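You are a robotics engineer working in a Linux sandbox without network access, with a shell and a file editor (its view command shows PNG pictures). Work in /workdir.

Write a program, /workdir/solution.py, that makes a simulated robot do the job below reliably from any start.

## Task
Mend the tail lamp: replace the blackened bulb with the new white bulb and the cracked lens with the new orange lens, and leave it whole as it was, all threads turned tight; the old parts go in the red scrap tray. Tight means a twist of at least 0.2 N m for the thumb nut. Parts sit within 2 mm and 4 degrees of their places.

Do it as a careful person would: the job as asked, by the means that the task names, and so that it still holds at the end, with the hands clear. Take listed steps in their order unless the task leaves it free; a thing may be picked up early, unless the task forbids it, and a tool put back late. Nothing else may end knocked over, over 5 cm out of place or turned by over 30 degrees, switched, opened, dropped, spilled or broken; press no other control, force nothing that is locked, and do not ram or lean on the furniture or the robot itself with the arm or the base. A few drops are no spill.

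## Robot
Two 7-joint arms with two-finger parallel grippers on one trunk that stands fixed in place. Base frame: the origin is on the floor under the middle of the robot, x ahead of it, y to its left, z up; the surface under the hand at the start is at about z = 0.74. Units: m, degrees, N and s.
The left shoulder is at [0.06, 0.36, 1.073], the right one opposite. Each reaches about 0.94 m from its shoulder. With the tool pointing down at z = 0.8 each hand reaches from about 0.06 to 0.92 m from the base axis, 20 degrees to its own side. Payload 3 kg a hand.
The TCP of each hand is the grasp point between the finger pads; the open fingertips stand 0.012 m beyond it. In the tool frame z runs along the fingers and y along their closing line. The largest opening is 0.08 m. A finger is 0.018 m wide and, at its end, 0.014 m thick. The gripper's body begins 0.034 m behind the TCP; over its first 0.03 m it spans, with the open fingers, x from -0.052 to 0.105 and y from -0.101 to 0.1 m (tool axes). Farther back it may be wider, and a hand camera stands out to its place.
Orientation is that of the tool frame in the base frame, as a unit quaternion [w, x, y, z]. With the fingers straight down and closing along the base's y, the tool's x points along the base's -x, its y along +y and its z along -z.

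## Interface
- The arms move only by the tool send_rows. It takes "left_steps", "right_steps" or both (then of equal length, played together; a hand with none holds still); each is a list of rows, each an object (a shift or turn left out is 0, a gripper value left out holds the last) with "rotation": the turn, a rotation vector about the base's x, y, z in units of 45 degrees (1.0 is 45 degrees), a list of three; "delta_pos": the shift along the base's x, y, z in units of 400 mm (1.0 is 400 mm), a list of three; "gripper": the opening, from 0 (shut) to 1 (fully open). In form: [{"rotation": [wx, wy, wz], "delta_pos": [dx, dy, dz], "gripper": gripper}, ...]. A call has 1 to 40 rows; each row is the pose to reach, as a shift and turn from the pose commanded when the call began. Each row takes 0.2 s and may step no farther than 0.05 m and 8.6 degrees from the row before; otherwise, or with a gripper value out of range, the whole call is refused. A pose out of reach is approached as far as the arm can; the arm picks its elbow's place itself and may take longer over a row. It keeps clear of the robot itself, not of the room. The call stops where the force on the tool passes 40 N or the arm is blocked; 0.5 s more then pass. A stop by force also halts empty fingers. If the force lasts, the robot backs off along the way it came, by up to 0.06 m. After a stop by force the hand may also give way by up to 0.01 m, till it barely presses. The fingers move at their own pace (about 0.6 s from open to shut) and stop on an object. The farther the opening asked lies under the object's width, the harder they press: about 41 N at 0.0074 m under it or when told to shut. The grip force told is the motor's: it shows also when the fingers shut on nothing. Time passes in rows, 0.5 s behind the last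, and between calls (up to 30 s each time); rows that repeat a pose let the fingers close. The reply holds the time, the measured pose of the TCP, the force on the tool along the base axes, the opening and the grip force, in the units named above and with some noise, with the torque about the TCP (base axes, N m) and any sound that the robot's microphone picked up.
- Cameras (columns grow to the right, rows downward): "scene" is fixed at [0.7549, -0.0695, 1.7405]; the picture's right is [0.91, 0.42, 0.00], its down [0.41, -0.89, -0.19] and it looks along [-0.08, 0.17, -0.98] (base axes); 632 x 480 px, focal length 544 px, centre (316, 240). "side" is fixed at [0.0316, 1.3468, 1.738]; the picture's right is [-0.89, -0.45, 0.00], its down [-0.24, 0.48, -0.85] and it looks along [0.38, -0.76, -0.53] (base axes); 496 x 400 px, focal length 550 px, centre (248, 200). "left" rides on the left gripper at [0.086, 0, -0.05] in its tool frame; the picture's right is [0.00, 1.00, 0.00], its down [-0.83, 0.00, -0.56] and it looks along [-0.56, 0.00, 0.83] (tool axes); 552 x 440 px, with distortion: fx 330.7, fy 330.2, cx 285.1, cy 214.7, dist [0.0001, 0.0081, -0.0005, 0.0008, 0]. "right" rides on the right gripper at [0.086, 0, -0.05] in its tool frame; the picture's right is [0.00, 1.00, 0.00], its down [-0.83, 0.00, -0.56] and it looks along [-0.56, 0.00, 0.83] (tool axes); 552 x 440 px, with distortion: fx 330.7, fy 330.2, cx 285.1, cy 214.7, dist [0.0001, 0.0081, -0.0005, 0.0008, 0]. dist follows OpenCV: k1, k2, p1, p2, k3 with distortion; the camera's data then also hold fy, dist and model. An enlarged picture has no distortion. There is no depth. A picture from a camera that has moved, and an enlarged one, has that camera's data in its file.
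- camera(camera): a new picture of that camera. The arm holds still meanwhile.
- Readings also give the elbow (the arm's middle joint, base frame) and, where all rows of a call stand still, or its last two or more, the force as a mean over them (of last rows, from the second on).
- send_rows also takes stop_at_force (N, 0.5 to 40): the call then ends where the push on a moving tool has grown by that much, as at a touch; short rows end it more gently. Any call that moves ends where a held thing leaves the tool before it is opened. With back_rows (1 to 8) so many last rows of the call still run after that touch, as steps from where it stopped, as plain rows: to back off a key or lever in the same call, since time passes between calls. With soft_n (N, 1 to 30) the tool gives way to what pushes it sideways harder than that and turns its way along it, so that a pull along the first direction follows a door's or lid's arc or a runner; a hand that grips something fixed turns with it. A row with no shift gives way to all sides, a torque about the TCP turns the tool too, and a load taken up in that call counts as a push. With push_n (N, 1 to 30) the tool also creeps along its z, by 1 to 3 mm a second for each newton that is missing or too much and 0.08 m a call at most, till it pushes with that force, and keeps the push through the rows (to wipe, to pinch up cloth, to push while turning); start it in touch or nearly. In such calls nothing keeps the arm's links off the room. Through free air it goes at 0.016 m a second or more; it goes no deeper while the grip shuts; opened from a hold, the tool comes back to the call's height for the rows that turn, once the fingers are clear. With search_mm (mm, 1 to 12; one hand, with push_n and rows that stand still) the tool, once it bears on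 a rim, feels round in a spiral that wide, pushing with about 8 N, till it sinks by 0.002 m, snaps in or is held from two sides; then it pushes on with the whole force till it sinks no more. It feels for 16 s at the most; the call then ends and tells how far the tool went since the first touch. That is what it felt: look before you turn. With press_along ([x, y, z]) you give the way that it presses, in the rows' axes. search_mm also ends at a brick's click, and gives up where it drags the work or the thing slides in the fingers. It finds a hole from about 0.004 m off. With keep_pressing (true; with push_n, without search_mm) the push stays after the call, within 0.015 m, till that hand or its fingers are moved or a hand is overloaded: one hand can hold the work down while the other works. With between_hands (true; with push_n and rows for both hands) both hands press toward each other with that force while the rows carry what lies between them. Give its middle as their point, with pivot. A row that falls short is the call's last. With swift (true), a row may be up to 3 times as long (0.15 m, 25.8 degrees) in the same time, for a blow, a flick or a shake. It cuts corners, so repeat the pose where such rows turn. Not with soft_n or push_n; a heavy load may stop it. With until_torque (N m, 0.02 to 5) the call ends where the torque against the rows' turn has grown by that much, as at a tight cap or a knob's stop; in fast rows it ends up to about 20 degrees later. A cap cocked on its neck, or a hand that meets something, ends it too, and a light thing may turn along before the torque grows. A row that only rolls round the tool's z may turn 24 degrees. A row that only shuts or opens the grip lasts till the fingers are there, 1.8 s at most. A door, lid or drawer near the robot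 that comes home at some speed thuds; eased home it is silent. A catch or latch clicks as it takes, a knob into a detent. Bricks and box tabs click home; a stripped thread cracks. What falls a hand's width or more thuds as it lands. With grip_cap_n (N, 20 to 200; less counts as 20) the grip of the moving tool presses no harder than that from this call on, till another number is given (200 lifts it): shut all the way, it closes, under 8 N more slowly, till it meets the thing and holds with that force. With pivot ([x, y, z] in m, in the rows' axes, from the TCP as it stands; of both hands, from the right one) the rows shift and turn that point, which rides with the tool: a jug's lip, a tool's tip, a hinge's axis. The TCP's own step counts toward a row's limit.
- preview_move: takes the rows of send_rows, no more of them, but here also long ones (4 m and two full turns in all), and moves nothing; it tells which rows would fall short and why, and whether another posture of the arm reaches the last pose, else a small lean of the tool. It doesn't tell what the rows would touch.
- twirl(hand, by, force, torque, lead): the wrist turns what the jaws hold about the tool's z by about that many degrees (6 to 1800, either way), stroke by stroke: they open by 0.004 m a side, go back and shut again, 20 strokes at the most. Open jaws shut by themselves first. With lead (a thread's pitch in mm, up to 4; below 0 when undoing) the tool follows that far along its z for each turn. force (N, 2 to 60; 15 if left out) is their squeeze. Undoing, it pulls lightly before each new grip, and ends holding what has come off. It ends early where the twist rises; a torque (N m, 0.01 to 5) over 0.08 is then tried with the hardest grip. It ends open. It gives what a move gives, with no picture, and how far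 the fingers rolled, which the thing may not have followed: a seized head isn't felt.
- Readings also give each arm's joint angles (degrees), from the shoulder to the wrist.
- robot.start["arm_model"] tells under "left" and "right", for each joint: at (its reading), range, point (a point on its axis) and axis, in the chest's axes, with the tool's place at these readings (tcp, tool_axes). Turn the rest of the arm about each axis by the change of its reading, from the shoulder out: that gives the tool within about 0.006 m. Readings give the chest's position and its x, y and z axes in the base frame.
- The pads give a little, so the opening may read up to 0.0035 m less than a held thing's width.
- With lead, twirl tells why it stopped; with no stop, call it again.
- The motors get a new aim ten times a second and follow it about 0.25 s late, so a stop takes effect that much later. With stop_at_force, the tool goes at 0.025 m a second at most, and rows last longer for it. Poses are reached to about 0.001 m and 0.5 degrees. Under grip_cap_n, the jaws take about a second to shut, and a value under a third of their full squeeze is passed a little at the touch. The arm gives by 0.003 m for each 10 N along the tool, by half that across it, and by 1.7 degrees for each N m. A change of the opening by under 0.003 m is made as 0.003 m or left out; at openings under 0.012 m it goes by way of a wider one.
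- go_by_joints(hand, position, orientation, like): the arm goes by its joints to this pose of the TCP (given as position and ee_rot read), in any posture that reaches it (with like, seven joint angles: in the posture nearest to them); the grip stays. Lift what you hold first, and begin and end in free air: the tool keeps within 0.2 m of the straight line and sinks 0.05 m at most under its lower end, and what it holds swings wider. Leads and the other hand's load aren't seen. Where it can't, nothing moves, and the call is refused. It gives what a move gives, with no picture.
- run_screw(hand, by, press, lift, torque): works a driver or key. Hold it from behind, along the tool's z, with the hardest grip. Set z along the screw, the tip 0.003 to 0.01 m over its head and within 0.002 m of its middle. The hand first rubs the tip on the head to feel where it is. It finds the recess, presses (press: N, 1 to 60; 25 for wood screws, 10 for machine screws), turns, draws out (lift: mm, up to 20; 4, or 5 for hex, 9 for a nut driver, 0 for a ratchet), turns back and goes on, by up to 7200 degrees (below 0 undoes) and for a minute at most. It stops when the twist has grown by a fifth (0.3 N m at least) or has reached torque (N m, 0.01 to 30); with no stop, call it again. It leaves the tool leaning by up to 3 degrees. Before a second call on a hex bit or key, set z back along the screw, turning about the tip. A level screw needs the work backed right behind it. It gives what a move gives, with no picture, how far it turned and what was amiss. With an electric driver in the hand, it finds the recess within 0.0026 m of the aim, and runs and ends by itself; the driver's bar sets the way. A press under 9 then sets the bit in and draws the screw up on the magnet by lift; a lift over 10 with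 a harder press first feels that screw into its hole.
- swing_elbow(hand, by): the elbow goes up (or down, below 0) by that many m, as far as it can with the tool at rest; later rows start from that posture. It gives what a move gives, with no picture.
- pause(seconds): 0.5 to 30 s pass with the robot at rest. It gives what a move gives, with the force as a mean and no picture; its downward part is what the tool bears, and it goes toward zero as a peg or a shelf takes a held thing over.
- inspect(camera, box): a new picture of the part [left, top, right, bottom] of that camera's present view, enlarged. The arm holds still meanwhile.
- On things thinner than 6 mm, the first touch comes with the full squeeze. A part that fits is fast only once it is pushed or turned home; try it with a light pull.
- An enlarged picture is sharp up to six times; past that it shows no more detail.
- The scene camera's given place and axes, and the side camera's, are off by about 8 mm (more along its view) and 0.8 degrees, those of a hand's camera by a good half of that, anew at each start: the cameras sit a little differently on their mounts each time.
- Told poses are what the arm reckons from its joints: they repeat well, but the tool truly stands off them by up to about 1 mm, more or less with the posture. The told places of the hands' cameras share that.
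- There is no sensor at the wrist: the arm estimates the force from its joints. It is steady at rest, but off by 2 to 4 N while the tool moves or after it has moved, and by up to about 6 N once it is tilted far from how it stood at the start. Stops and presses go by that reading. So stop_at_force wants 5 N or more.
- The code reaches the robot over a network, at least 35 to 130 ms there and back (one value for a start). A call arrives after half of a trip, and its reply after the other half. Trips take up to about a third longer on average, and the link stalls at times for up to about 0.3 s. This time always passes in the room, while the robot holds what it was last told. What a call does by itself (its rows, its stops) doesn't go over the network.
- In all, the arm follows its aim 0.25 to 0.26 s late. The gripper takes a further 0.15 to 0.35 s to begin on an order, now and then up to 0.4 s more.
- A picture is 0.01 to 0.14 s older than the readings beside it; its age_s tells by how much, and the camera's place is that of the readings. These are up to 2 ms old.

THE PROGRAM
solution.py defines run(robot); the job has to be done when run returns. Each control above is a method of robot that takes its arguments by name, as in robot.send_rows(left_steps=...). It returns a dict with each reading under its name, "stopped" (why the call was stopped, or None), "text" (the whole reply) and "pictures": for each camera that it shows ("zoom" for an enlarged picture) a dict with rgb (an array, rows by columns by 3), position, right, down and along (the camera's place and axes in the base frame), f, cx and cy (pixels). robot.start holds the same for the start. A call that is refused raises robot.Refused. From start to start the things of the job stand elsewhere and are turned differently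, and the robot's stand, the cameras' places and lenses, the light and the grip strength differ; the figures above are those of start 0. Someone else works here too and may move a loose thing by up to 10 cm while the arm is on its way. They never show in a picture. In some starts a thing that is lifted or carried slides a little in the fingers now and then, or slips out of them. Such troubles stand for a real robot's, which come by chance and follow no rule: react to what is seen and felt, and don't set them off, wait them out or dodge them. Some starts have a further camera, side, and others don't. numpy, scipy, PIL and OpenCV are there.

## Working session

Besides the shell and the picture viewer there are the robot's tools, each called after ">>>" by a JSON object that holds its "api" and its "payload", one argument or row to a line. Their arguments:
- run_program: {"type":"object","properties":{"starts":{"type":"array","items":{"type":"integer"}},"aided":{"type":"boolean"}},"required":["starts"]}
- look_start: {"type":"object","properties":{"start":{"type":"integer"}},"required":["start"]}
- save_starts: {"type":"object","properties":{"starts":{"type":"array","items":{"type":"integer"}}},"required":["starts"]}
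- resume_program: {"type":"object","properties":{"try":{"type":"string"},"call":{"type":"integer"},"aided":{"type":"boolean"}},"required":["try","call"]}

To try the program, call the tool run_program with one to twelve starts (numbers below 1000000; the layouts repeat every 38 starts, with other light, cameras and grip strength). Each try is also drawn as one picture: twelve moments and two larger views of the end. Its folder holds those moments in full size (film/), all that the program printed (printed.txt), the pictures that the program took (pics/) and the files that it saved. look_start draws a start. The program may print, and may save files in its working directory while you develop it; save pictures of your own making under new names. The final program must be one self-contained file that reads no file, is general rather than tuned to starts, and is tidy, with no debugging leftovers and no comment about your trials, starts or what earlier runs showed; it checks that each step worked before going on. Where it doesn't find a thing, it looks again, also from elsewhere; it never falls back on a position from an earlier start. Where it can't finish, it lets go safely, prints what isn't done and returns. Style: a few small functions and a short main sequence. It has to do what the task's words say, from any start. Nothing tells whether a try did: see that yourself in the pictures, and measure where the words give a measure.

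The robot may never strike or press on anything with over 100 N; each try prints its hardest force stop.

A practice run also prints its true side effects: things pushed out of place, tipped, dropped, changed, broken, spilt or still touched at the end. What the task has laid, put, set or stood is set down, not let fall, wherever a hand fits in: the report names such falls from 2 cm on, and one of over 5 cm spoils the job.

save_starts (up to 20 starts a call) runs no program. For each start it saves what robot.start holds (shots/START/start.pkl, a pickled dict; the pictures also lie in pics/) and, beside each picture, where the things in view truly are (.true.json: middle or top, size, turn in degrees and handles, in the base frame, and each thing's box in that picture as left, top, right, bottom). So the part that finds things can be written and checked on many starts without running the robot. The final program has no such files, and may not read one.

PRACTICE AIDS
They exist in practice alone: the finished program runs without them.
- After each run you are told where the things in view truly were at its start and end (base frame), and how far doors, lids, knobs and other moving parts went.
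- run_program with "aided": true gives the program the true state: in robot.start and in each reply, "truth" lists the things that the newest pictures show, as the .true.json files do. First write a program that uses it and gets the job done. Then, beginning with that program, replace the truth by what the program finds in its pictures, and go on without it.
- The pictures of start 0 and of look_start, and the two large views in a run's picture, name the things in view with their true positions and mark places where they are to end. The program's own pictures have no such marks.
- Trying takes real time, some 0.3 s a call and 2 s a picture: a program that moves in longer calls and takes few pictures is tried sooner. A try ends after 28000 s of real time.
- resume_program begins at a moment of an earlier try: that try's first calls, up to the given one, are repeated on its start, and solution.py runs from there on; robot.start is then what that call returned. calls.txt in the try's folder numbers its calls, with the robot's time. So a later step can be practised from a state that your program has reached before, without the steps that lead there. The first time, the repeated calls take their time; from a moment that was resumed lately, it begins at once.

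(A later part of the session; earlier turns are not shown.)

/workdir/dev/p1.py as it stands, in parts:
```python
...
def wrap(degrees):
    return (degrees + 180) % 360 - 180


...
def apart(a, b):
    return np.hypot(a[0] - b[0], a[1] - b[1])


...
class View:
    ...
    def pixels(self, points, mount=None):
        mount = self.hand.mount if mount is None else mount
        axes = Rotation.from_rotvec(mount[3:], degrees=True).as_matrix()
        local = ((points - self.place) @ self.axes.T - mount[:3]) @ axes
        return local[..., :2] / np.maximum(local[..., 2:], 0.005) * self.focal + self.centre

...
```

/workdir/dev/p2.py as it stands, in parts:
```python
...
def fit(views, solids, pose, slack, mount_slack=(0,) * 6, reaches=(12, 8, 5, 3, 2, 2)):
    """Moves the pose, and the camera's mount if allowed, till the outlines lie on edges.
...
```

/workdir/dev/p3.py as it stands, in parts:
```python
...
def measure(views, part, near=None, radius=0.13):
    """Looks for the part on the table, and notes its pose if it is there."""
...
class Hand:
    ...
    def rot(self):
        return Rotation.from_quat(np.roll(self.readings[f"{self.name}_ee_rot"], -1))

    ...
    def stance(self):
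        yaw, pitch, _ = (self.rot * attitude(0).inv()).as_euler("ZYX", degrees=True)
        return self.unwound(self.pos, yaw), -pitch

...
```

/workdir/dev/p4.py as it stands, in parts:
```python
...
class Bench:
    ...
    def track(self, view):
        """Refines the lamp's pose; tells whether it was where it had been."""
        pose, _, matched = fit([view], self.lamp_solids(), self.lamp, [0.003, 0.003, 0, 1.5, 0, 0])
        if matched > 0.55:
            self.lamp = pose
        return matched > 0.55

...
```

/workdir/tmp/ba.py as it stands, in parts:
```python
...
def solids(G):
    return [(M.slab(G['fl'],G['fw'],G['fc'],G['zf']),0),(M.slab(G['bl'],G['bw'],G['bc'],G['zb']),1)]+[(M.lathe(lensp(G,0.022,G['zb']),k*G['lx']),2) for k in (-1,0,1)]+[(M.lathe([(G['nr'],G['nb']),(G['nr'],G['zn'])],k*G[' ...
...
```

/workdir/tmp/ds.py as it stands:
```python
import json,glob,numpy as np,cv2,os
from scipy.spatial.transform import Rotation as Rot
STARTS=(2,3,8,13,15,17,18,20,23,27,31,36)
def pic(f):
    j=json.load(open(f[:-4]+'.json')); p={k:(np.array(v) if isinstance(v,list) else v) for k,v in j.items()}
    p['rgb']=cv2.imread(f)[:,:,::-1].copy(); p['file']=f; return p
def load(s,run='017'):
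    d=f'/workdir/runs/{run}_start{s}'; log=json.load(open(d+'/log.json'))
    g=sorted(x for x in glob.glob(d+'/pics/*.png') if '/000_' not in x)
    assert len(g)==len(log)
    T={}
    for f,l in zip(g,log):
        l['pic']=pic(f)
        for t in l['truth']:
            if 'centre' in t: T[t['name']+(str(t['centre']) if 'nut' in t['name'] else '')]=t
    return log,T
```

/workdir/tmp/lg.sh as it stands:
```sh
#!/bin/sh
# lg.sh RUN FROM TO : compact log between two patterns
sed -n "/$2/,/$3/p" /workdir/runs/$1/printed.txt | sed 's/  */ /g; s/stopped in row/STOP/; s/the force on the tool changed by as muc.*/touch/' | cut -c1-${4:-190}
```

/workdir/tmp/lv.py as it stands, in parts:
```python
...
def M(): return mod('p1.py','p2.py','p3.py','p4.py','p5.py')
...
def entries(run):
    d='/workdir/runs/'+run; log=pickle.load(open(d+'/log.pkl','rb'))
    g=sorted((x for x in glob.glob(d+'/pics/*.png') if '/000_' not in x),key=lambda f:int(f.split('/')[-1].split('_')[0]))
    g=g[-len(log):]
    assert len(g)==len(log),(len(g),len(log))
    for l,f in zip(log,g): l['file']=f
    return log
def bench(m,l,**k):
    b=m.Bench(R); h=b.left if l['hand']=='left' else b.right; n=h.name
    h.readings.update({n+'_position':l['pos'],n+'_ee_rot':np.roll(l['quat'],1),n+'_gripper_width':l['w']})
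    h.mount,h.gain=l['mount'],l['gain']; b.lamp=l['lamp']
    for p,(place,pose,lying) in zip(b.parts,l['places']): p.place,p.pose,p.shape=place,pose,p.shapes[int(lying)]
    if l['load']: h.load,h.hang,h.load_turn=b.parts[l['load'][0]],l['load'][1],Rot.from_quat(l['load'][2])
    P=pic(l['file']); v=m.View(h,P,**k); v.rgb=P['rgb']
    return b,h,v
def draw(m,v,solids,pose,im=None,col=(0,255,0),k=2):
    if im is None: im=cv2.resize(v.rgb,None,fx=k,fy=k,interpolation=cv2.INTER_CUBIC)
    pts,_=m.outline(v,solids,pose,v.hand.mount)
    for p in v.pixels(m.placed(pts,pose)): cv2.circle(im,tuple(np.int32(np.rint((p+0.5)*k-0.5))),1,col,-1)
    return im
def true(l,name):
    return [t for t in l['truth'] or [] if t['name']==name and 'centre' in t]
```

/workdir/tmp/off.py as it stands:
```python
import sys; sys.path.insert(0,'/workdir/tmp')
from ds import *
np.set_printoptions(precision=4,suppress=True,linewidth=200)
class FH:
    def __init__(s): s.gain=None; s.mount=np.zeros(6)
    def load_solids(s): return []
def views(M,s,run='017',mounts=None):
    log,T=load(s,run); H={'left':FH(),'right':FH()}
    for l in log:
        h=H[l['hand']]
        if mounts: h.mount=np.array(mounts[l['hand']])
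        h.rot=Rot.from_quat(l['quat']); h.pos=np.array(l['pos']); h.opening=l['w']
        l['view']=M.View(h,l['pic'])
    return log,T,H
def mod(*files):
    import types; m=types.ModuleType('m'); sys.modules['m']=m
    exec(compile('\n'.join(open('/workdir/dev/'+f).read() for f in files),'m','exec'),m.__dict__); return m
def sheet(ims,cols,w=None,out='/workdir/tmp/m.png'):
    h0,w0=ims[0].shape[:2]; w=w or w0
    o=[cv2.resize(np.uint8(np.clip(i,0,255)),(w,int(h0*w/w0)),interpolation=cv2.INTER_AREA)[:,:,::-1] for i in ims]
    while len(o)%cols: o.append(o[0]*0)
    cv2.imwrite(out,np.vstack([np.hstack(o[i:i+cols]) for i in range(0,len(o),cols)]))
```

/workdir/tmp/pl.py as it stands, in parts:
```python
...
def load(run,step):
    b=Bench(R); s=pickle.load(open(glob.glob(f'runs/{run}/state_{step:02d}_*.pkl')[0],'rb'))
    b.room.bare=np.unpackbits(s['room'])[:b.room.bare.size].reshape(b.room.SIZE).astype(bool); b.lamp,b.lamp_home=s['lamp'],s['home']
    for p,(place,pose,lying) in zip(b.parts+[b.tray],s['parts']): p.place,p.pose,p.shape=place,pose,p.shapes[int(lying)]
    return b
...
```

```bash
cd /workdir && cat tmp/lv.py tmp/t2.py; ls runs | tail -12; for r in 2 15 17 18 27 8; do echo "--- $r"; tmp/lg.sh 024_start$r "=.*fit_bezel" "=.*screw_on" 230 | grep -vE "plan|fit (track|measure)" | head -30; done
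```

```text
import sys,pickle,glob,json,types
sys.path.insert(0,'/workdir/tmp')
from off import mod,sheet
from ds import pic
import numpy as np,cv2
from scipy.spatial.transform import Rotation as Rot
np.set_printoptions(precision=4,suppress=True,linewidth=200)
def M(): return mod('p1.py','p2.py','p3.py','p4.py','p5.py')
class R:
    start={'left_position':[0.5,0.3,0.95],'left_ee_rot':[0,0,1,0],'right_position':[0.4,-0.42,1.04],'right_ee_rot':[0,0,1,0],'left_gripper_width':0.04,'right_gripper_width':0.08}
def entries(run):
    d='/workdir/runs/'+run; log=pickle.load(open(d+'/log.pkl','rb'))
    g=sorted((x for x in glob.glob(d+'/pics/*.png') if '/000_' not in x),key=lambda f:int(f.split('/')[-1].split('_')[0]))
    g=g[-len(log):]
    assert len(g)==len(log),(len(g),len(log))
    for l,f in zip(log,g): l['file']=f
    return log
def bench(m,l,**k):
    b=m.Bench(R); h=b.left if l['hand']=='left' else b.right; n=h.name
    h.readings.update({n+'_position':l['pos'],n+'_ee_rot':np.roll(l['quat'],1),n+'_gripper_width':l['w']})
    h.mount,h.gain=l['mount'],l['gain']; b.lamp=l['lamp']
    for p,(place,pose,lying) in zip(b.parts,l['places']): p.place,p.pose,p.shape=place,pose,p.shapes[int(lying)]
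    if l['load']: h.load,h.hang,h.load_turn=b.parts[l['load'][0]],l['load'][1],Rot.from_quat(l['load'][2])
    P=pic(l['file']); v=m.View(h,P,**k); v.rgb=P['rgb']
    return b,h,v
def draw(m,v,solids,pose,im=None,col=(0,255,0),k=2):
    if im is None: im=cv2.resize(v.rgb,None,fx=k,fy=k,interpolation=cv2.INTER_CUBIC)
    pts,_=m.outline(v,solids,pose,v.hand.mount)
    for p in v.pixels(m.placed(pts,pose)): cv2.circle(im,tuple(np.int32(np.rint((p+0.5)*k-0.5))),1,col,-1)
    return im
def true(l,name):
    return [t for t in l['truth'] or [] if t['name']==name and 'centre' in t]
from lv import *
m=M(); ims=[]
TN={'new lens':'orange lens','new bulb':'white bulb','bezel':'chrome bezel'}
for run,ns in (('024_start15',(243,)),('024_start18',None),('024_start36',(309,))):
    seen=set()
    for l in entries(run):
        if l['load'] and (ns is None or l['n'] in ns) and l['load'][0] not in seen:
            seen.add(l['load'][0])
            if l['load'][0]==0: continue
            b,h,v=bench(m,l,see_load=True); p=h.load
            pose=np.r_[h.pos+h.rot.apply(h.hang),h.stance[0],0,0]
            im=draw(m,v,p.shape.solids,pose); cv2.putText(im,'%s %d %s'%(run,l['n'],p.name),(5,30),0,1,(255,255,0),2); ims.append(im)
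sheet(ims,3,640)
021_start35
021_start5
022_start13
023_start13
024_start15
024_start17
024_start18
024_start2
024_start27
024_start31
024_start36
024_start8
--- 2
===== 620.1 #291 fit_bezel []
 629.7 #299 l go<lower<reach_for [0.659 0.4013 0.7547] [-114. 0.1] F [0.5, -1.2, -0.7] Tz -0.17 w 0.074 j3 15 
 632.2 #301 l grip<clasp<pick [0.6597 0.4007 0.755 ] [-114.6 0.1] F [-0.4, -0.7, -0.4] Tz -0.28 w 0.0566 j3 15 
 633.2 #302 l shift<pick<fetch [0.6595 0.4013 0.7794] [-114.6 0.2] F [0.9, -1.9, -2.4] Tz -0.03 w 0.0566 j3 16 
 636.6 held bezel true offset [-0.6 0.5 9.5] hang [ 0.3 -0. 15. ] yaw -114.0 -114 tilt 0
 642.0 #309 l go<offer<fit_bezel [0.6586 0.0198 0.8124] [-113.8 -0.1] F [0.5, -0.7, -2.7] Tz 0.02 w 0.0566 j3 20 
 648.7 #313 l shift<touch_down<offer [0.6584 0.0193 0.7834] [-114.3 -0.2] F [0.7, -1.5, -2.1] Tz -0.11 w 0.0566 j3 19 STOP 17 (left hand): touch
 649.9 #314 l grip<let_go<release [0.6584 0.0192 0.7835] [-114.3 -0.2] F [0.9, -1.4, 0.0] Tz -0.12 w 0.0725 j3 19 
 650.9 #315 l shift<back_off<release [0.6579 0.0194 0.828 ] [-114.4 -0.2] F [1.3, -1.2, -0.5] Tz 0.03 w 0.0725 j3 21 
===== 650.9 #315 screw_on ['thumb nut']
--- 15
===== 746.2 #377 fit_bezel []
 754.8 #385 l go<lower<reach_for [0.6455 0.3563 0.7554] [-65.3 -0.1] F [-0.6, 1.7, 2.1] Tz 0.0 w 0.0747 j3 -6 
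 757.2 #387 l grip<clasp<pick [0.6461 0.3568 0.7544] [-65.3 0.3] F [-1.8, 0.8, 1.3] Tz 0.03 w 0.0566 j3 -6 
 757.9 #388 l shift<pick<fetch [0.6456 0.3562 0.779 ] [-65.4 0.1] F [-1.5, 0.6, -2.5] Tz 0.1 w 0.0566 j3 -6 
 760.9 held bezel true offset [-1. 0.6 9.5] hang [-0.3 -0. 14.4] yaw -65.0 -65 tilt 0
 765.5 #395 l go<offer<fit_bezel [0.6598 0.085 0.811 ] [-64.4 -0. ] F [-2.3, 0.8, -1.3] Tz 0.01 w 0.0566 j3 -4 
 769.0 #399 l shift<touch_down<offer [0.6595 0.084 0.8084] [-64.4 -0. ] F [-0.5, 2.0, -0.3] Tz -0.05 w 0.0566 j3 -4 STOP 4 (left hand): touch
 786.2 #400 l offer<fit_bezel<attempt [0.6564 0.0851 0.8017] [-64.5 0.1] F [-1.2, 1.4, -1.7] Tz 0.11 w 0.0566 j3 -3 ['the left tool went since the first touch: [-0.0028, 0.001, -0.0058]']
fit_bezel: the bezel doesn't go down over the studs
 786.9 #401 r grip<let_go<recover [ 0.4006 -0.4199 1.0399] [ 0. -0.2] F [1.3, 0.4, 1.6] Tz 0.14 w 0.08 j3 -5 
 787.9 #402 l shift<back_off<recover [0.6563 0.0853 0.8477] [-64. -0.] F [-1.7, 1.7, -2.8] Tz 0.11 w 0.0566 j3 -3 
 792.2 #404 l go<set_down<park [0.6901 0.3262 0.7627] [-64.5 0.1] F [-1.5, 0.7, 0.1] Tz 0.05 w 0.0566 j3 -5 
 794.5 #405 l shift<touch_down<set_down [0.6898 0.326 0.7536] [-64.5 0.1] F [-1.5, 1.0, 0.5] Tz -0.04 w 0.0566 j3 -4 STOP 8 (left hand): touch
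 795.8 #406 l grip<let_go<set_down [0.69 0.326 0.7537] [-64.5 0.1] F [-1.5, 0.8, 1.9] Tz -0.02 w 0.0728 j3 -4 
 796.8 #407 l shift<back_off<set_down [0.6897 0.3259 0.7987] [-64.5 0.1] F [-0.6, 0.4, 0.2] Tz 0.0 w 0.0728 j3 -5 
 804.6 #413 l go<lower<reach_for [0.6916 0.3266 0.7556] [-64.7 -0.1] F [-1.3, 0.8, 1.5] Tz 0.09 w 0.0747 j3 -4 
 807.1 #415 l grip<clasp<pick [0.6911 0.3267 0.7542] [-64.7 0.3] F [-1.6, 0.6, 1.0] Tz 0.07 w 0.0566 j3 -4 
 807.9 #416 l shift<pick<fetch [0.6905 0.327 0.7778] [-64.7 0.1] F [-0.6, 1.4, -1.5] Tz 0.02 w 0.0566 j3 -4 
 810.6 held bezel true offset [-0.9 -0.1 9. ] hang [ 0. -0. 14.2] yaw -65.0 -65 tilt 0
 815.3 #423 l go<offer<fit_bezel [0.6575 0.0855 0.8112] [-64.7 0. ] F [-1.4, 0.5, -1.3] Tz 0.1 w 0.0566 j3 -2 
 816.9 #424 l shift<touch_down<offer [0.6578 0.0862 0.8071] [-64.6 -0.1] F [-1.3, 0.5, -1.6] Tz -0.04 w 0.0566 j3 -2 STOP 5 (left hand): touch
 825.1 #425 l offer<fit_bezel<attempt [0.6561 0.0835 0.7948] [-63.8 -3.5] F [-0.1, -0.3, -2.8] Tz 0.14 w 0.0566 j3 -3 STOP 3 (left hand): it sank and bears again, or is held from ['the left tool went since the first touch: [-0.002
fit_bezel: the bezel doesn't go down over the studs
 825.9 #426 r grip<let_go<recover [ 0.4006 -0.4198 1.0399] [ 0. -0.2] F [-1.5, 0.2, 0.8] Tz 0.03 w 0.08 j3 -5 
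 826.8 #427 l shift<back_off<recover [0.6567 0.0826 0.8395] [-63.8 -3.6] F [-1.5, 2.3, -2.2] Tz -0.06 w 0.0566 j3 -3 
 831.3 #429 l go<set_down<park [0.6906 0.3258 0.7627] [-64.4 -0.2] F [-2.5, 0.4, -1.2] Tz 0.09 w 0.0566 j3 -3 
 833.3 #430 l shift<touch_down<set_down [0.6906 0.3259 0.7542] [-64.5 0.5] F [-0.3, 0.9, 0.2] Tz 0.09 w 0.0566 j3 -3 STOP 7 (left hand): touch
 834.4 #431 l grip<let_go<set_down [0.6909 0.3258 0.754 ] [-64.6 0.2] F [-1.5, 1.1, 0.8] Tz 0.03 w 0.0728 j3 -3 
 835.4 #432 l shift<back_off<set_down [0.6902 0.3252 0.7982] [-64.6 0.2] F [-1.2, 0.8, 0.3] Tz 0.23 w 0.0728 j3 -3 
 845.0 #440 l go<lower<reach_for [0.6927 0.3275 0.7551] [-64.3 0.3] F [-1.6, 2.5, 0.4] Tz -0.05 w 0.0747 j3 -2 
--- 17
===== 551.0 #265 fit_bezel []
 560.9 #275 l go<lower<reach_for [0.6247 0.3117 0.7564] [-91. 0.2] F [-2.8, -1.7, 1.6] Tz 0.09 w 0.0746 j3 11 
 563.3 #277 l grip<clasp<pick [0.6238 0.3122 0.7533] [-91. 0.2] F [-3.9, -1.1, 2.7] Tz 0.19 w 0.0567 j3 11 
 564.1 #278 l shift<pick<fetch [0.6234 0.3124 0.7779] [-91. 0.2] F [-1.3, -1.8, -2.1] Tz -0.1 w 0.0567 j3 12 
 567.1 held bezel true offset [ 0.3 -0.2 8.3] hang [-0.1 0. 13.3] yaw -84.0 -84 tilt 0
 571.9 #285 l go<offer<fit_bezel [0.5775 0.0154 0.8106] [-84.7 0.1] F [-1.5, -2.9, 0.4] Tz 0.18 w 0.0567 j3 16 
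 578.0 #289 l shift<touch_down<offer [0.5773 0.0155 0.782 ] [-84.7 0.2] F [0.6, -2.6, 0.0] Tz 0.22 w 0.0567 j3 15 STOP 16 (left hand): touch
 579.2 #290 l grip<let_go<release [0.5773 0.0155 0.7821] [-84.7 0.1] F [0.6, -2.6, 2.2] Tz 0.22 w 0.0728 j3 15 
 580.2 #291 l shift<back_off<release [0.5763 0.0155 0.8264] [-84.7 0.2] F [-0.6, -0.9, 1.0] Tz -0.08 w 0.0728 j3 17 
===== 580.2 #291 screw_on ['thumb nut']
--- 18
===== 628.9 #308 fit_bezel []
 637.4 #316 l go<lower<reach_for [0.6149 0.4006 0.7552] [-65.6 0. ] F [-0.4, 0.4, 1.6] Tz 0.16 w 0.0759 j3 -50 
 639.9 #318 l grip<clasp<pick [0.6154 0.4017 0.7544] [-65.7 -0.1] F [-0.6, -0.4, 1.1] Tz 0.1 w 0.0568 j3 -50 
 640.6 #319 l shift<pick<fetch [0.6151 0.4017 0.7792] [-65.6 -0.1] F [0.0, 0.9, -3.1] Tz -0.15 w 0.0568 j3 -53 
 643.6 held bezel true offset [-0.2 -0.3 9.1] hang [-0.1 -0. 14.4] yaw -90.0 -90 tilt 0
 646.8 #324 l go<offer<fit_bezel [0.5991 0.1105 0.811 ] [-90. -0.] F [0.3, 0.4, 0.0] Tz 0.1 w 0.0568 j3 -51 
 649.0 #326 l shift<touch_down<offer [0.5988 0.1108 0.8076] [-89.5 -0.2] F [0.2, 1.1, 0.6] Tz 0.08 w 0.0568 j3 -51 STOP 4 (left hand): touch
 655.7 #327 l offer<fit_bezel<attempt [0.5952 0.1093 0.7975] [-90.8 -2.9] F [1.1, 0.4, -0.7] Tz 0.12 w 0.0568 j3 -50 STOP 3 (left hand): it sank and bears again, or is held from ['the left tool went since the first touch: [-0.0041
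fit_bezel: the bezel doesn't go down over the studs
 657.2 #328 r grip<let_go<recover [ 0.4002 -0.4194 1.0406] [ 0.1 -0.2] F [1.2, 0.9, -0.1] Tz -0.28 w 0.0799 j3 -10 
 658.2 #329 l shift<back_off<recover [0.5946 0.1092 0.8419] [-90.8 -2.9] F [0.3, 1.1, -2.0] Tz -0.1 w 0.0568 j3 -55 
 662.4 #331 l go<set_down<park [0.7051 0.3108 0.7622] [-90.5 0.2] F [1.2, 0.8, -0.2] Tz 0.08 w 0.0568 j3 -46 
 664.4 #332 l shift<touch_down<set_down [0.7051 0.3105 0.7545] [-90.6 0.2] F [-0.2, -0.9, -2.0] Tz 0.03 w 0.0568 j3 -45 STOP 7 (left hand): touch
 665.5 #333 l grip<let_go<set_down [0.7052 0.3102 0.7544] [-90.3 -0.2] F [-0.4, -1.0, 0.6] Tz 0.07 w 0.0726 j3 -45 
 666.5 #334 l shift<back_off<set_down [0.7046 0.3108 0.7987] [-90.3 -0.2] F [1.2, 1.5, 1.3] Tz -0.06 w 0.0726 j3 -47 
 674.3 #340 l go<lower<reach_for [0.7044 0.3096 0.7558] [-89.8 -0.1] F [1.2, 1.0, 2.8] Tz 0.03 w 0.0746 j3 -44 
 676.7 #342 l grip<clasp<pick [0.7044 0.3095 0.754 ] [-90.3 0.2] F [-0.5, 0.8, 4.1] Tz 0.05 w 0.0568 j3 -44 
 677.6 #343 l shift<pick<fetch [0.7046 0.3092 0.7788] [-90.4 0.3] F [0.7, 1.4, -3.0] Tz 0.06 w 0.0568 j3 -46 
 680.2 held bezel true offset [0.6 0.1 9.1] hang [ 0.1 0. 14. ] yaw -91.0 -91 tilt 0
 684.9 #350 l go<offer<fit_bezel [0.5965 0.1089 0.8116] [-91.1 0.2] F [0.2, -0.4, -0.2] Tz 0.01 w 0.0568 j3 -49 
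 689.3 #354 l shift<touch_down<offer [0.5959 0.1097 0.7997] [-90.8 0.2] F [-0.3, 1.3, -2.4] Tz 0.16 w 0.0568 j3 -48 STOP 8 (left hand): touch
fit_bezel: the bezel doesn't go down over the studs
 690.1 #355 r grip<let_go<recover [ 0.4 -0.4196 1.0406] [ 0.1 -0.2] F [0.2, 1.3, 0.3] Tz -0.12 w 0.0799 j3 -10 
 691.0 #356 l shift<back_off<recover [0.5954 0.1098 0.8451] [-90.8 -0.2] F [0.8, 1.6, -1.3] Tz -0.09 w 0.0568 j3 -52 
 695.2 #358 l go<set_down<park [0.7052 0.3093 0.763 ] [-91.9 0.6] F [0.1, 0.2, 2.6] Tz 0.12 w 0.0568 j3 -44 
 697.3 #359 l shift<touch_down<set_down [0.7049 0.3086 0.7539] [-91.9 -0. ] F [0.2, 1.1, 0.5] Tz 0.02 w 0.0568 j3 -43 STOP 7 (left hand): touch
 698.5 #360 l grip<let_go<set_down [0.705 0.3097 0.7543] [-91.9 -0. ] F [-0.2, 0.2, 2.0] Tz -0.04 w 0.0726 j3 -43 
 699.4 #361 l shift<back_off<set_down [0.7044 0.3092 0.7984] [-91.9 -0. ] F [0.3, 1.1, 1.7] Tz -0.07 w 0.0726 j3 -46 
 707.4 #367 l go<lower<reach_for [0.704 0.3095 0.7561] [-91.9 0.3] F [0.8, -0.7, 0.4] Tz 0.19 w 0.0746 j3 -43 
 709.8 #369 l grip<clasp<pick [0.7044 0.3091 0.7538] [-91.9 -0.2] F [1.5, -1.1, 1.2] Tz 0.0 w 0.0568 j3 -43 
--- 27
===== 617.7 #296 fit_bezel []
 626.8 #303 l go<lower<reach_for [0.6762 0.4303 0.7554] [-106.7 -0.1] F [-2.1, 1.0, 0.0] Tz -0.07 w 0.0749 j3 5 
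 629.2 #305 l grip<clasp<pick [0.6757 0.4317 0.7543] [-106.6 0.3] F [-0.7, 1.5, 0.3] Tz -0.12 w 0.0569 j3 6 
 630.0 #306 l shift<pick<fetch [0.6758 0.4313 0.778 ] [-106.7 0.3] F [-1.4, 1.4, -3.7] Tz -0.14 w 0.0569 j3 6 
 633.6 held bezel true offset [ 0.4 -0.1 9.1] hang [-0.5 0. 14.3] yaw -106.0 -106 tilt 1
 638.4 #313 l go<offer<fit_bezel [0.6823 0.0019 0.8106] [-106.1 0.3] F [-1.0, 0.8, -0.9] Tz -0.02 w 0.0569 j3 10 
 642.3 #317 l shift<touch_down<offer [0.6823 0.0014 0.8075] [-106.3 0.2] F [-0.2, 0.5, -1.7] Tz 0.0 w 0.0569 j3 10 STOP 5 (left hand): touch
 652.2 #318 l offer<fit_bezel<attempt [0.6808 0.0007 0.7826] [-106.6 0.2] F [0.1, 1.7, -0.4] Tz -0.08 w 0.0569 j3 10 STOP 3 (left hand): it sank and bears again, or is held from ['the left tool went since the first touch: [-0.002,
 653.3 #319 l grip<let_go<release [0.6809 0.0007 0.7827] [-106.6 0.2] F [0.1, 1.9, 1.5] Tz -0.09 w 0.0727 j3 10 
 654.3 #320 l shift<back_off<release [0.6811 0.0009 0.8276] [-106.6 0.2] F [-0.9, 1.5, -0.6] Tz -0.12 w 0.0727 j3 11 
===== 654.3 #320 screw_on ['thumb nut']
--- 8
===== 601.9 #294 fit_bezel []
 612.3 #304 l go<lower<reach_for [0.6392 0.4996 0.7559] [-73.3 -0.1] F [0.9, 1.1, 2.9] Tz 0.01 w 0.0759 j3 0 
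 614.8 #306 l grip<clasp<pick [0.6401 0.4995 0.7537] [-73.3 -0.3] F [-0.2, 0.3, 1.5] Tz 0.08 w 0.0567 j3 0 
 615.5 #307 l shift<pick<fetch [0.6397 0.4992 0.7784] [-73.3 -0.4] F [-0.5, 0.3, -0.7] Tz -0.04 w 0.0567 j3 0 
 619.7 held bezel true offset [0.2 0.5 8.4] hang [-0. -0. 13.7] yaw -73.0 -73 tilt 1
 624.5 #314 l go<offer<fit_bezel [0.6579 0.0368 0.8103] [-73.5 0.3] F [-0.7, 0.3, -1.4] Tz 0.03 w 0.0567 j3 5 
 628.4 #318 l shift<touch_down<offer [0.6578 0.037 0.8069] [-73.5 -0.2] F [-0.3, 0.3, -1.2] Tz 0.1 w 0.0567 j3 5 STOP 5 (left hand): touch
 639.6 #319 l offer<fit_bezel<attempt [0.6538 0.0384 0.801 ] [-73.1 2.4] F [-0.9, 0.0, -2.2] Tz -0.14 w 0.0567 j3 6 STOP 3 (left hand): it sank and bears again, or is held from ['the left tool went since the first touch: [-0.0043,
fit_bezel: the bezel doesn't go down over the studs
 640.4 #320 r grip<let_go<recover [ 0.3999 -0.4199 1.0401] [ 0.1 -0.2] F [-0.3, -3.3, 0.6] Tz -0.1 w 0.0801 j3 -6 
 641.5 #321 l shift<back_off<recover [0.6531 0.0393 0.8468] [-73.1 2.4] F [-0.7, 0.1, -2.5] Tz -0.04 w 0.0567 j3 7 
 646.2 #323 l go<set_down<park [0.645 0.2801 0.7617] [-49. -0.3] F [-0.1, -0.2, -2.3] Tz 0.06 w 0.0567 j3 0 
 648.2 #324 l shift<touch_down<set_down [0.6458 0.2804 0.7534] [-48.9 -0.4] F [0.4, -0.3, -1.4] Tz 0.02 w 0.0567 j3 0 STOP 8 (left hand): touch
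 649.2 #325 l grip<let_go<set_down [0.6458 0.2806 0.7536] [-48.9 0.3] F [0.2, -0.9, 0.8] Tz 0.01 w 0.0725 j3 0 
 650.2 #326 l shift<back_off<set_down [0.6454 0.2807 0.7974] [-48.9 0.2] F [0.6, 1.1, 0.9] Tz 0.01 w 0.0725 j3 1 
 659.5 #334 l go<lower<reach_for [0.6464 0.2818 0.756 ] [-48.8 0. ] F [-0.1, 0.4, 1.5] Tz -0.05 w 0.0746 j3 1 
 662.0 #336 l grip<clasp<pick [0.646 0.2797 0.7536] [-48.8 -0.1] F [-0.2, 0.3, 1.0] Tz -0.09 w 0.0567 j3 1 
 662.7 #337 l shift<pick<fetch [0.6452 0.28 0.7778] [-48.9 -0. ] F [-0.5, -0.6, -1.7] Tz -0.18 w 0.0567 j3 1 
 665.5 held bezel true offset [0.7 0.2 8.8] hang [ 0.6 0. 13.6] yaw -72.0 -72 tilt 1
 668.0 #341 l go<offer<fit_bezel [0.6551 0.0367 0.8103] [-72.5 -0.1] F [0.0, 1.3, -2.0] Tz 0.03 w 0.0567 j3 7 
 674.3 #345 l shift<touch_down<offer [0.6554 0.0364 0.7825] [-72.8 0.2] F [1.2, 0.1, -0.5] Tz 0.0 w 0.0567 j3 7 STOP 17 (left hand): touch
 675.4 #346 l grip<let_go<release [0.6554 0.0364 0.7825] [-72.6 0.2] F [1.0, -0.1, 1.7] Tz 0.04 w 0.0725 j3 7 
 676.4 #347 l shift<back_off<release [0.6551 0.0371 0.8266] [-72.6 0.2] F [1.7, -0.7, 1.7] Tz -0.14 w 0.0725 j3 8 
===== 676.4 #347 screw_on ['thumb nut']
```

```bash
cd /workdir && grep -lE "slipped|left the tool" runs/*/printed.txt; grep -B3 -E "slipped out" runs/*/printed.txt | sed 's/  */ /g' | grep -vE "plan|fit " | cut -c1-230 | head -70; echo; grep -h "held" runs/024*/printed.txt | grep "true offset" | sed 's/  */ /g' | cut -c1-130
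```

```text
runs/009_start35/printed.txt
runs/021_start5/printed.txt
runs/024_start36/printed.txt
runs/024_start8/printed.txt
runs/024_start36/printed.txt-fit_bezel: the bezel doesn't go down over the studs
runs/024_start36/printed.txt- 637.2 #316 r grip<let_go<recover [ 0.4002 -0.4201 1.04 ] [ 0.1 -0.2] F [-1.5, 0.1, 1.2] Tz -0.04 w 0.0799 j3 -5 
runs/024_start36/printed.txt- 638.2 #317 l shift<back_off<recover [0.5436 0.1732 0.8459] [-89.8 -2.8] F [0.5, -0.2, -0.4] Tz 0.21 w 0.041 j3 -7 stopped in row 2 (left hand): the held thing left the tool; the comman 
runs/024_start36/printed.txt:recovering: the bezel slipped out of the fingers
--
runs/024_start8/printed.txt- 862.9 #433 l go<lower<reach_for [ 0.5111 -0.0818 0.7561] [-72.5 0.2] F [-0.2, 1.1, -0.1] Tz 0.0 w 0.0437 j3 12 
runs/024_start8/printed.txt- 865.9 #435 l grip<clasp<pick [ 0.5115 -0.0809 0.7551] [-72.5 -0.3] F [-0.6, 1.2, 0.2] Tz -0.11 w 0.0234 j3 12 
runs/024_start8/printed.txt- 866.9 #436 l shift<pick<fetch [ 0.5115 -0.0806 0.7798] [-72.5 -0.3] F [-0.3, -0.7, 1.9] Tz -0.02 w 0.0182 j3 12 stopped in row 1 (left hand): the held thing left the tool; the comman 
runs/024_start8/printed.txt:screw_on: the thumb nut slipped out of the fingers

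 547.8 held new bulb true offset [ 2.1 -0.3 13.3] hang [-0.1 -0. 5.1] yaw -23.0 -65 tilt 4
 688.2 held new bulb true offset [ 1.9 0.2 14.6] hang [0.5 0. 5.8] yaw 91.0 -65 tilt 1
 720.9 held new lens true offset [-1.3 0.3 3.6] hang [-0.3 0. 24.5] yaw 93.0 -65 tilt 1
 760.9 held bezel true offset [-1. 0.6 9.5] hang [-0.3 -0. 14.4] yaw -65.0 -65 tilt 0
 810.6 held bezel true offset [-0.9 -0.1 9. ] hang [ 0. -0. 14.2] yaw -65.0 -65 tilt 0
 850.9 held bezel true offset [-1.9 0.8 8.7] hang [ 0.2 -0. 14.2] yaw -65.0 -65 tilt 0
 879.6 held thumb nut true offset [1.1 1.1 7.5] hang [ 0.6 0. 14.9] yaw -87.0 -65 tilt 0
1064.5 held thumb nut true offset [ 1.9 -0.2 6.1] hang [ 0.3 0. 13.6] yaw -99.0 -65 tilt 0
 493.0 held new bulb true offset [ 2. 0.5 15.6] hang [0.6 0. 5.9] yaw -60.0 -85 tilt 0
 529.8 held new lens true offset [ 0.1 -0.1 4.9] hang [-0. -0. 25.5] yaw -49.0 -84 tilt 0
 567.1 held bezel true offset [ 0.3 -0.2 8.3] hang [-0.1 0. 13.3] yaw -84.0 -84 tilt 0
 593.7 held thumb nut true offset [ 1.3 -0.1 7.3] hang [ 0.5 -0. 14.3] yaw -50.0 -85 tilt 0
 765.6 held thumb nut true offset [ 0.8 -0.4 7.5] hang [ 0. -0. 14.5] yaw -77.0 -84 tilt 0
 543.2 held new bulb true offset [ 2.4 -0.4 14.7] hang [-0. 0. 6.1] yaw -60.0 -90 tilt 1
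 604.6 held new lens true offset [-0.8 -0.1 4.8] hang [-0.2 0. 24.8] yaw 70.0 -90 tilt 0
 643.6 held bezel true offset [-0.2 -0.3 9.1] hang [-0.1 -0. 14.4] yaw -90.0 -90 tilt 0
 680.2 held bezel true offset [0.6 0.1 9.1] hang [ 0.1 0. 14. ] yaw -91.0 -91 tilt 0
 713.3 held bezel true offset [1.8 0. 8.5] hang [ 0.1 0. 13.8] yaw -91.0 -91 tilt 1
 740.8 held thumb nut true offset [0.2 0.3 7.4] hang [-0.1 -0. 14.5] yaw -114.0 -91 tilt 0
 917.5 held thumb nut true offset [2.4 0.3 7.3] hang [ 0.3 0. 14.7] yaw -89.0 -91 tilt 1
 561.7 held new bulb true offset [ 0.5 0.3 15.1] hang [-0.6 -0. 5.7] yaw 25.0 -114 tilt 2
 596.9 held new lens true offset [-1.5 0.1 4.4] hang [-0.6 -0. 25.1] yaw -46.0 -114 tilt 0
 636.6 held bezel true offset [-0.6 0.5 9.5] hang [ 0.3 -0. 15. ] yaw -114.0 -114 tilt 0
 663.6 held thumb nut true offset [-0.1 -0.2 7. ] hang [-0. -0. 14.8] yaw -119.0 -114 tilt 0
 845.8 held thumb nut true offset [-0.9 -0.1 6.9] hang [-0.3 -0. 14.6] yaw -128.0 -114 tilt 1
 530.9 held new bulb true offset [ 2.5 -0.2 15.4] hang [ 0.1 -0. 5.9] yaw 150.0 -106 tilt 0
 599.0 held new lens true offset [ 0.6 -0.1 4.4] hang [-0.5 0. 24.8] yaw -165.0 -106 tilt 0
 633.6 held bezel true offset [ 0.4 -0.1 9.1] hang [-0.5 0. 14.3] yaw -106.0 -106 tilt 1
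 668.7 held thumb nut true offset [0.9 0.3 6.9] hang [ 0.5 -0. 14.6] yaw -139.0 -106 tilt 1
 874.1 held thumb nut true offset [ 1. -0.8 7.5] hang [-0.3 0. 14.6] yaw -162.0 -106 tilt 0
 550.6 held new bulb true offset [ 0.3 0.5 16.2] hang [0.2 0. 6.6] yaw -121.0 -90 tilt 1
 583.8 held new lens true offset [-2.1 0.5 4.9] hang [-0.2 -0. 25.3] yaw -68.0 -90 tilt 0
 621.8 held bezel true offset [-1.9 0.9 15.6] hang [-0.5 -0. 14.3] yaw -89.0 -89 tilt 0
 543.9 held new bulb true offset [ 1.8 0.7 14.9] hang [0.2 0. 5.7] yaw -29.0 -74 tilt 1
 577.7 held new lens true offset [0.4 0.3 5.1] hang [-0.3 -0. 25.4] yaw 65.0 -74 tilt 0
 619.7 held bezel true offset [0.2 0.5 8.4] hang [-0. -0. 13.7] yaw -73.0 -73 tilt 1
 665.5 held bezel true offset [0.7 0.2 8.8] hang [ 0.6 0. 13.6] yaw -72.0 -72 tilt 1
 690.0 held thumb nut true offset [ 2. -0. 7.5] hang [ 0.5 -0. 14.9] yaw -79.0 -73 tilt 1
 896.8 held thumb nut true offset [ 1.4 -0.1 6.7] hang [ 0.5 -0. 14.1] yaw -23.0 -72 tilt 1
```

```bash
cd /workdir && grep -B4 -A3 -E "left the tool" runs/009_start35/printed.txt runs/021_start5/printed.txt | sed 's/  */ /g' | cut -c1-260 | head -40; grep -E "left the tool" runs/*/calls.txt | cut -c1-260 | head; tmp/lg.sh 024_start36 "=.*fit_bezel" "slipped" 200 | grep -vE "plan"
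```

```text
runs/009_start35/printed.txt-back l t 389.7 [0.583 0.0883 0.7821] [-35.6 -0.5 -0.3] F [-0.1, 1.0, -0.3] T [-0.08, 0.06, -0.15] w 0.0239 19.0 
runs/009_start35/printed.txt-grip l t 390.7 [0.5829 0.0878 0.7822] [-35.7 -0.5 -0.3] F [-0.2, -1.0, -0.5] T [0.02, 0.04, -0.19] w 0.034 0.2 
runs/009_start35/printed.txt- l t 393.1 [0.5832 0.0879 0.7826] [144.4 -0.4 -0.1] F [-1.8, -1.1, 0.8] T [0.15, -0.07, 0.0] w 0.034 0.1 
runs/009_start35/printed.txt-grip l t 395.4 [0.5834 0.0882 0.7824] [144.5 -0.4 -0.2] F [-0.4, 0.8, 1.4] T [0.03, -0.08, 0.02] w 0.0239 20.6 
runs/009_start35/printed.txt:turn l t 397.6 [0.5811 0.0884 0.7811] [-78.6 -0.5 -0.3] F [-0.9, 2.0, -0.7] T [0.08, -0.11, -0.05] w 0.0025 0.1 ['stopped in row 8 (left hand): the held thing left the tool; the commanded pose is now the measured one'] 
runs/009_start35/printed.txt-pull l t 399.0 [0.5811 0.0901 0.7849] [-78.4 -0.5 -0.3] F [-2.4, -0.2, -0.5] T [0.01, -0.21, -0.19] w 0.0 32.8 
runs/009_start35/printed.txt- {'name': 'tail lamp body', 'centre': [0.579, 0.006, 0.766], 'size': [0.256, 0.072, 0.052], 'yaw': -98.0, 'tilt': 0, 'foot_top_z': [0.74, 0.792]}
runs/009_start35/printed.txt- {'name': 'blackened bulb', 'centre': [0.588, 0.068, 0.768], 'size': [0.026, 0.026, 0.044], 'yaw': -38.0, 'tilt': 0, 'foot_top_z': [0.746, 0.79]}
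--
runs/021_start5/printed.txt- 340.9 plan reach_for [0.6393 0.0405 0.7818] -474.1 0.0
runs/021_start5/printed.txt- 342.3 #118 fit track lamp [0.6391 0.0403 0.74 ] [-474.1 0. 0. ] m 0.90 moved [-0.2 -0.2 0. ] ('ERR', [-0.9, -0.7], 0.766, -114.0, 0) 
runs/021_start5/printed.txt- 347.2 #122 l go<lower<reach_for [0.639 0.0394 0.7841] [-114.5 -0.1] F [0.8, 2.1, -2.3] Tz -0.01 w 0.0749 j3 32 
runs/021_start5/printed.txt- 349.4 #124 l grip<clasp<pick [0.639 0.0403 0.7815] [-113.9 0.4] F [-0.8, 1.3, -0.8] Tz -0.09 w 0.0565 j3 32 
runs/021_start5/printed.txt: 351.0 #125 l shift<pick<take_off_bezel [0.6389 0.0402 0.8004] [-113.9 0.4] F [1.9, 0.9, -2.5] Tz 0.01 w 0.0428 j3 33 stopped in row 6 (left hand): the held thing left the tool; the comman 
runs/021_start5/printed.txt-take_off_bezel: the bezel doesn't come off
runs/021_start5/printed.txt- 352.3 #126 r grip<let_go<recover [ 0.4001 -0.4197 1.0399] [-0.1 -0.1] F [-0.7, -1.0, -1.9] Tz 0.15 w 0.0799 j3 -5 
runs/021_start5/printed.txt- 353.3 #127 l grip<let_go<recover [0.6389 0.0402 0.8003] [-113.9 0.2] F [1.2, 2.1, -2.5] Tz 0.01 w 0.0587 j3 33 
===== 607.6 #298 fit_bezel []
 608.8 #300 fit track lamp [0.5395 0.1737 0.74 ] [270.8 0. 0. ] m 0.87 moved [-1.2 -0.1 0. ] ('ERR', [-1.5, -0.3], 0.766, -89.0, 0) 
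 611.4 #302 fit measure bezel [0.6444 0.4177 0.74 ] [64.7 0. 0. ] m 0.89 moved [ 0.1 -0.9 0. ] ('ERR', [-0.6, 2.7], 0.745, -115.0, 0) 
 615.5 #304 l go<lower<reach_for [0.6448 0.4174 0.7568] [-115.4 -0.1] F [0.6, 0.2, 0.1] Tz 0.12 w 0.0742 j3 -4 
 618.0 #306 l grip<clasp<pick [0.6446 0.4181 0.7543] [-115.4 -0.1] F [0.2, -0.4, 0.9] Tz 0.24 w 0.0569 j3 -4 
 618.8 #307 l shift<pick<fetch [0.6438 0.4178 0.7786] [-115.4 -0. ] F [1.1, -1.5, -1.4] Tz 0.09 w 0.0569 j3 -4 
 621.8 held bezel true offset [-1.9 0.9 15.6] hang [-0.5 -0. 14.3] yaw -89.0 -89 tilt 0
 621.8 #309 fit track lamp [0.5389 0.1746 0.74 ] [271.6 0. 0. ] m 0.76 moved [-0.5 0.9 0. ] ('ERR', [-2.1, 0.6], 0.766, -89.0, 0) 
 626.9 #314 l go<offer<fit_bezel [0.539 0.175 0.8134] [-89.2 -0.2] F [0.3, -0.1, -2.2] Tz 0.12 w 0.0565 j3 -5 STOP 2 (left hand): touch
 636.4 #315 l offer<fit_bezel<attempt [0.5429 0.1742 0.8007] [-89.8 -2.6] F [-0.5, -1.3, -2.0] Tz 0.18 w 0.0565 j3 -6 STOP 3 (left hand): it sank and bears again, or is held from ['the left tool went 
fit_bezel: the bezel doesn't go down over the studs
 637.2 #316 r grip<let_go<recover [ 0.4002 -0.4201 1.04 ] [ 0.1 -0.2] F [-1.5, 0.1, 1.2] Tz -0.04 w 0.0799 j3 -5 
 638.2 #317 l shift<back_off<recover [0.5436 0.1732 0.8459] [-89.8 -2.8] F [0.5, -0.2, -0.4] Tz 0.21 w 0.041 j3 -7 STOP 2 (left hand): the held thing left the tool; the comman 
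recovering: the bezel slipped out of the fingers
```

```bash
cd /workdir && cat > tmp/t3.py <<'E'
from lv import *
m=M()
TN={'new lens':'orange lens','new bulb':'white bulb','bezel':'chrome bezel'}
import collections
res=collections.defaultdict(list)
for s in (2,15,17,18,27,8,36):
    run='024_start%d'%s
    for l in entries(run):
        if l['hand']!='left' or l['pos'][2]>0.87 or not l['mount'].any(): continue
        b,h,v=bench(m,l)
        if abs(h.stance[1])>3: continue
        for p in b.parts:
            if p.place=='table' and p.pose is not None and m.apart(p.pose,h.pos)<0.02 and not p.lying and h.load is None:
                ts=true(l,TN.get(p.name,p.name))
                if not ts: continue
                t=min(ts,key=lambda t:m.apart(t['centre'],p.pose))
                if m.measure([v],p,p.pose,0.015):
                    e=h.rot.inv().apply(np.r_[p.pose[:2]-t['centre'][:2],0])*1000
                    res[p.name].append((s,*e[:2].round(1),round(t['centre'][2],4)))
        if m.apart(b.lamp,h.pos)<0.13:
            t=true(l,'tail lamp body')
            if t and b.track(v):
                e=h.rot.inv().apply(np.r_[b.lamp[:2]-t[0]['centre'][:2],0])*1000
                res['lamp '+(h.load.name if h.load else '')].append((s,*e[:2].round(1),round(m.wrap(b.lamp[3]-t[0]['yaw']),1)))
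for k,v in res.items(): print(k,np.mean(v,0)[1:].round(2),np.std(v,0)[1:].round(2),' '.join('%d:%.1f,%.1f'%x[:3] for x in v[:16]))
E
cd tmp && python3 t3.py
```

```text
lamp  [-0.58 -0.1  -0.11] [0.82 0.75 0.41] 2:0.1,-0.6 2:-0.5,-1.1 2:-1.0,-0.3 2:0.5,-1.4 2:1.6,0.9 2:0.5,-1.0 15:-0.8,0.9 15:-0.2,0.9 15:-1.4,0.5 15:-0.4,1.7 15:1.0,-0.6 15:-0.3,-0.2 17:-0.8,-0.6 17:-0.9,-0.9 17:-1.4,-0.4 17:-1.3,-0.4
new bulb [-2.43 -0.28  0.76] [2.47 0.88 0.  ] 2:-0.6,-0.4 15:-1.9,1.0 15:-9.1,-2.0 15:-1.4,1.0 17:-2.3,-0.6 18:-2.1,-0.8 27:-2.3,-0.3 8:-2.1,0.2 36:-0.1,-0.6
lamp new bulb [-0.29 -0.21  0.14] [0.69 0.72 0.3 ] 2:0.2,-1.3 15:0.4,1.0 15:0.2,0.5 17:-1.1,-0.5 18:-0.7,-0.2 27:-1.0,0.1 8:-1.0,-0.2 36:0.7,-1.1
new lens [ 0.04 -0.1   0.76] [0.72 0.46 0.  ] 2:0.8,-0.5 15:0.3,0.2 17:-1.0,-0.4 18:-0.1,-0.8 27:-0.3,0.6 8:-0.6,0.3 36:1.2,-0.1
lamp new lens [-0.56 -0.26  0.1 ] [0.69 0.58 0.32] 2:0.0,-0.7 15:-0.5,0.4 17:-1.2,-0.4 18:-0.7,-0.0 27:-1.3,0.5 8:-1.0,-0.3 36:0.8,-1.3
bezel [ 0.05 -0.05  0.74] [1.01 1.01 0.  ] 2:0.7,-1.0 15:-0.1,1.1 15:1.4,0.8 15:1.5,2.4 17:-0.1,-0.7 17:-1.0,-0.7 18:-0.6,-0.5 18:-0.5,-0.2 18:-0.8,-0.6 27:-1.0,0.2 8:-0.7,0.3 8:-0.3,-0.1 36:2.2,-1.7
lamp bezel [-0.42  0.23 -0.23] [1.01 1.3  0.53] 2:0.3,-1.1 15:-0.3,3.1 15:1.7,0.5 15:0.7,1.1 17:-0.5,-0.4 18:-0.9,1.1 18:-0.8,0.4 18:-1.5,0.3 27:-1.9,0.9 8:-1.3,0.3 8:-1.1,-1.3 36:0.6,-2.1
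thumb nut [-0.72 -0.05  0.75] [0.78 0.55 0.  ] 2:0.1,-0.1 2:0.9,0.5 15:0.4,0.9 15:-0.5,0.2 17:-1.1,-0.3 17:-0.9,-1.3 18:-0.4,-0.6 18:-1.8,-0.4 27:-1.6,0.4 27:-1.2,0.5 8:-1.4,-0.3 8:-1.3,0.1 8:-0.6,-0.3
lamp thumb nut [-0.72  0.05  0.04] [0.79 0.83 0.24] 2:-0.0,-1.1 2:-0.1,-1.4 15:0.2,1.2 15:0.2,1.3 17:-0.7,-0.3 17:-0.3,0.3 18:-2.1,0.3 18:-1.1,-0.2 27:-1.9,0.4 27:-1.3,0.8 8:-1.5,-0.9 8:-0.1,0.2
```

```bash
cd /workdir && cat > tmp/t4.py <<'E'
from lv import *
m=M(); ims=[]
for s in (2,17,18,27,8,36):
    run='024_start%d'%s
    for l in entries(run):
        if l['hand']!='left' or l['pos'][2]>0.87 or not l['mount'].any(): continue
        b,h,v=bench(m,l)
        p=b.new_bulb
        if abs(h.stance[1])<3 and p.place=='table' and p.pose is not None and m.apart(p.pose,h.pos)<0.02 and not p.lying and h.load is None:
            if m.measure([v],p,p.pose,0.015):
                im=draw(m,v,p.shape.solids,p.pose,k=4); c=np.int32(v.pixels(p.pose[:3]-[0,0,0.008])*4)
                ims.append(im[max(0,c[1]-240):c[1]+240,c[0]-200:c[0]+200])
                print(s,m.fit([v],p.shape.solids[:1],p.pose,[.004,.004,0,0,0,0])[0][:3]-p.pose[:3],m.fit([v],p.shape.solids[1:],p.pose,[.004,.004,0,0,0,0])[0][:3]-p.pose[:3],h.stance)
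sheet(ims,3,400)
E
cd tmp && python3 t4.py
```

```text
2 [-0.  0.  0.] [0.0002 0.0002 0.    ] (np.float64(-114.24068690356994), np.float64(-0.22060373389344295))
17 [0. 0. 0.] [-0.0001  0.0004  0.    ] (np.float64(-84.89414665257513), np.float64(0.07732844714410876))
18 [-0.      0.0001  0.    ] [-0.      0.0006  0.    ] (np.float64(-90.64745393993259), np.float64(-0.2454033650532913))
27 [0.     0.0001 0.    ] [0.     0.0003 0.    ] (np.float64(-105.68734158857708), np.float64(0.024980011418657726))
8 [0. 0. 0.] [-0.0002  0.0003  0.    ] (np.float64(-73.99201563401068), np.float64(-0.18296960015433142))
36 [0.     0.0001 0.    ] [-0.0001  0.0006  0.    ] (np.float64(-89.51381598915884), np.float64(-0.08138306567405787))
```

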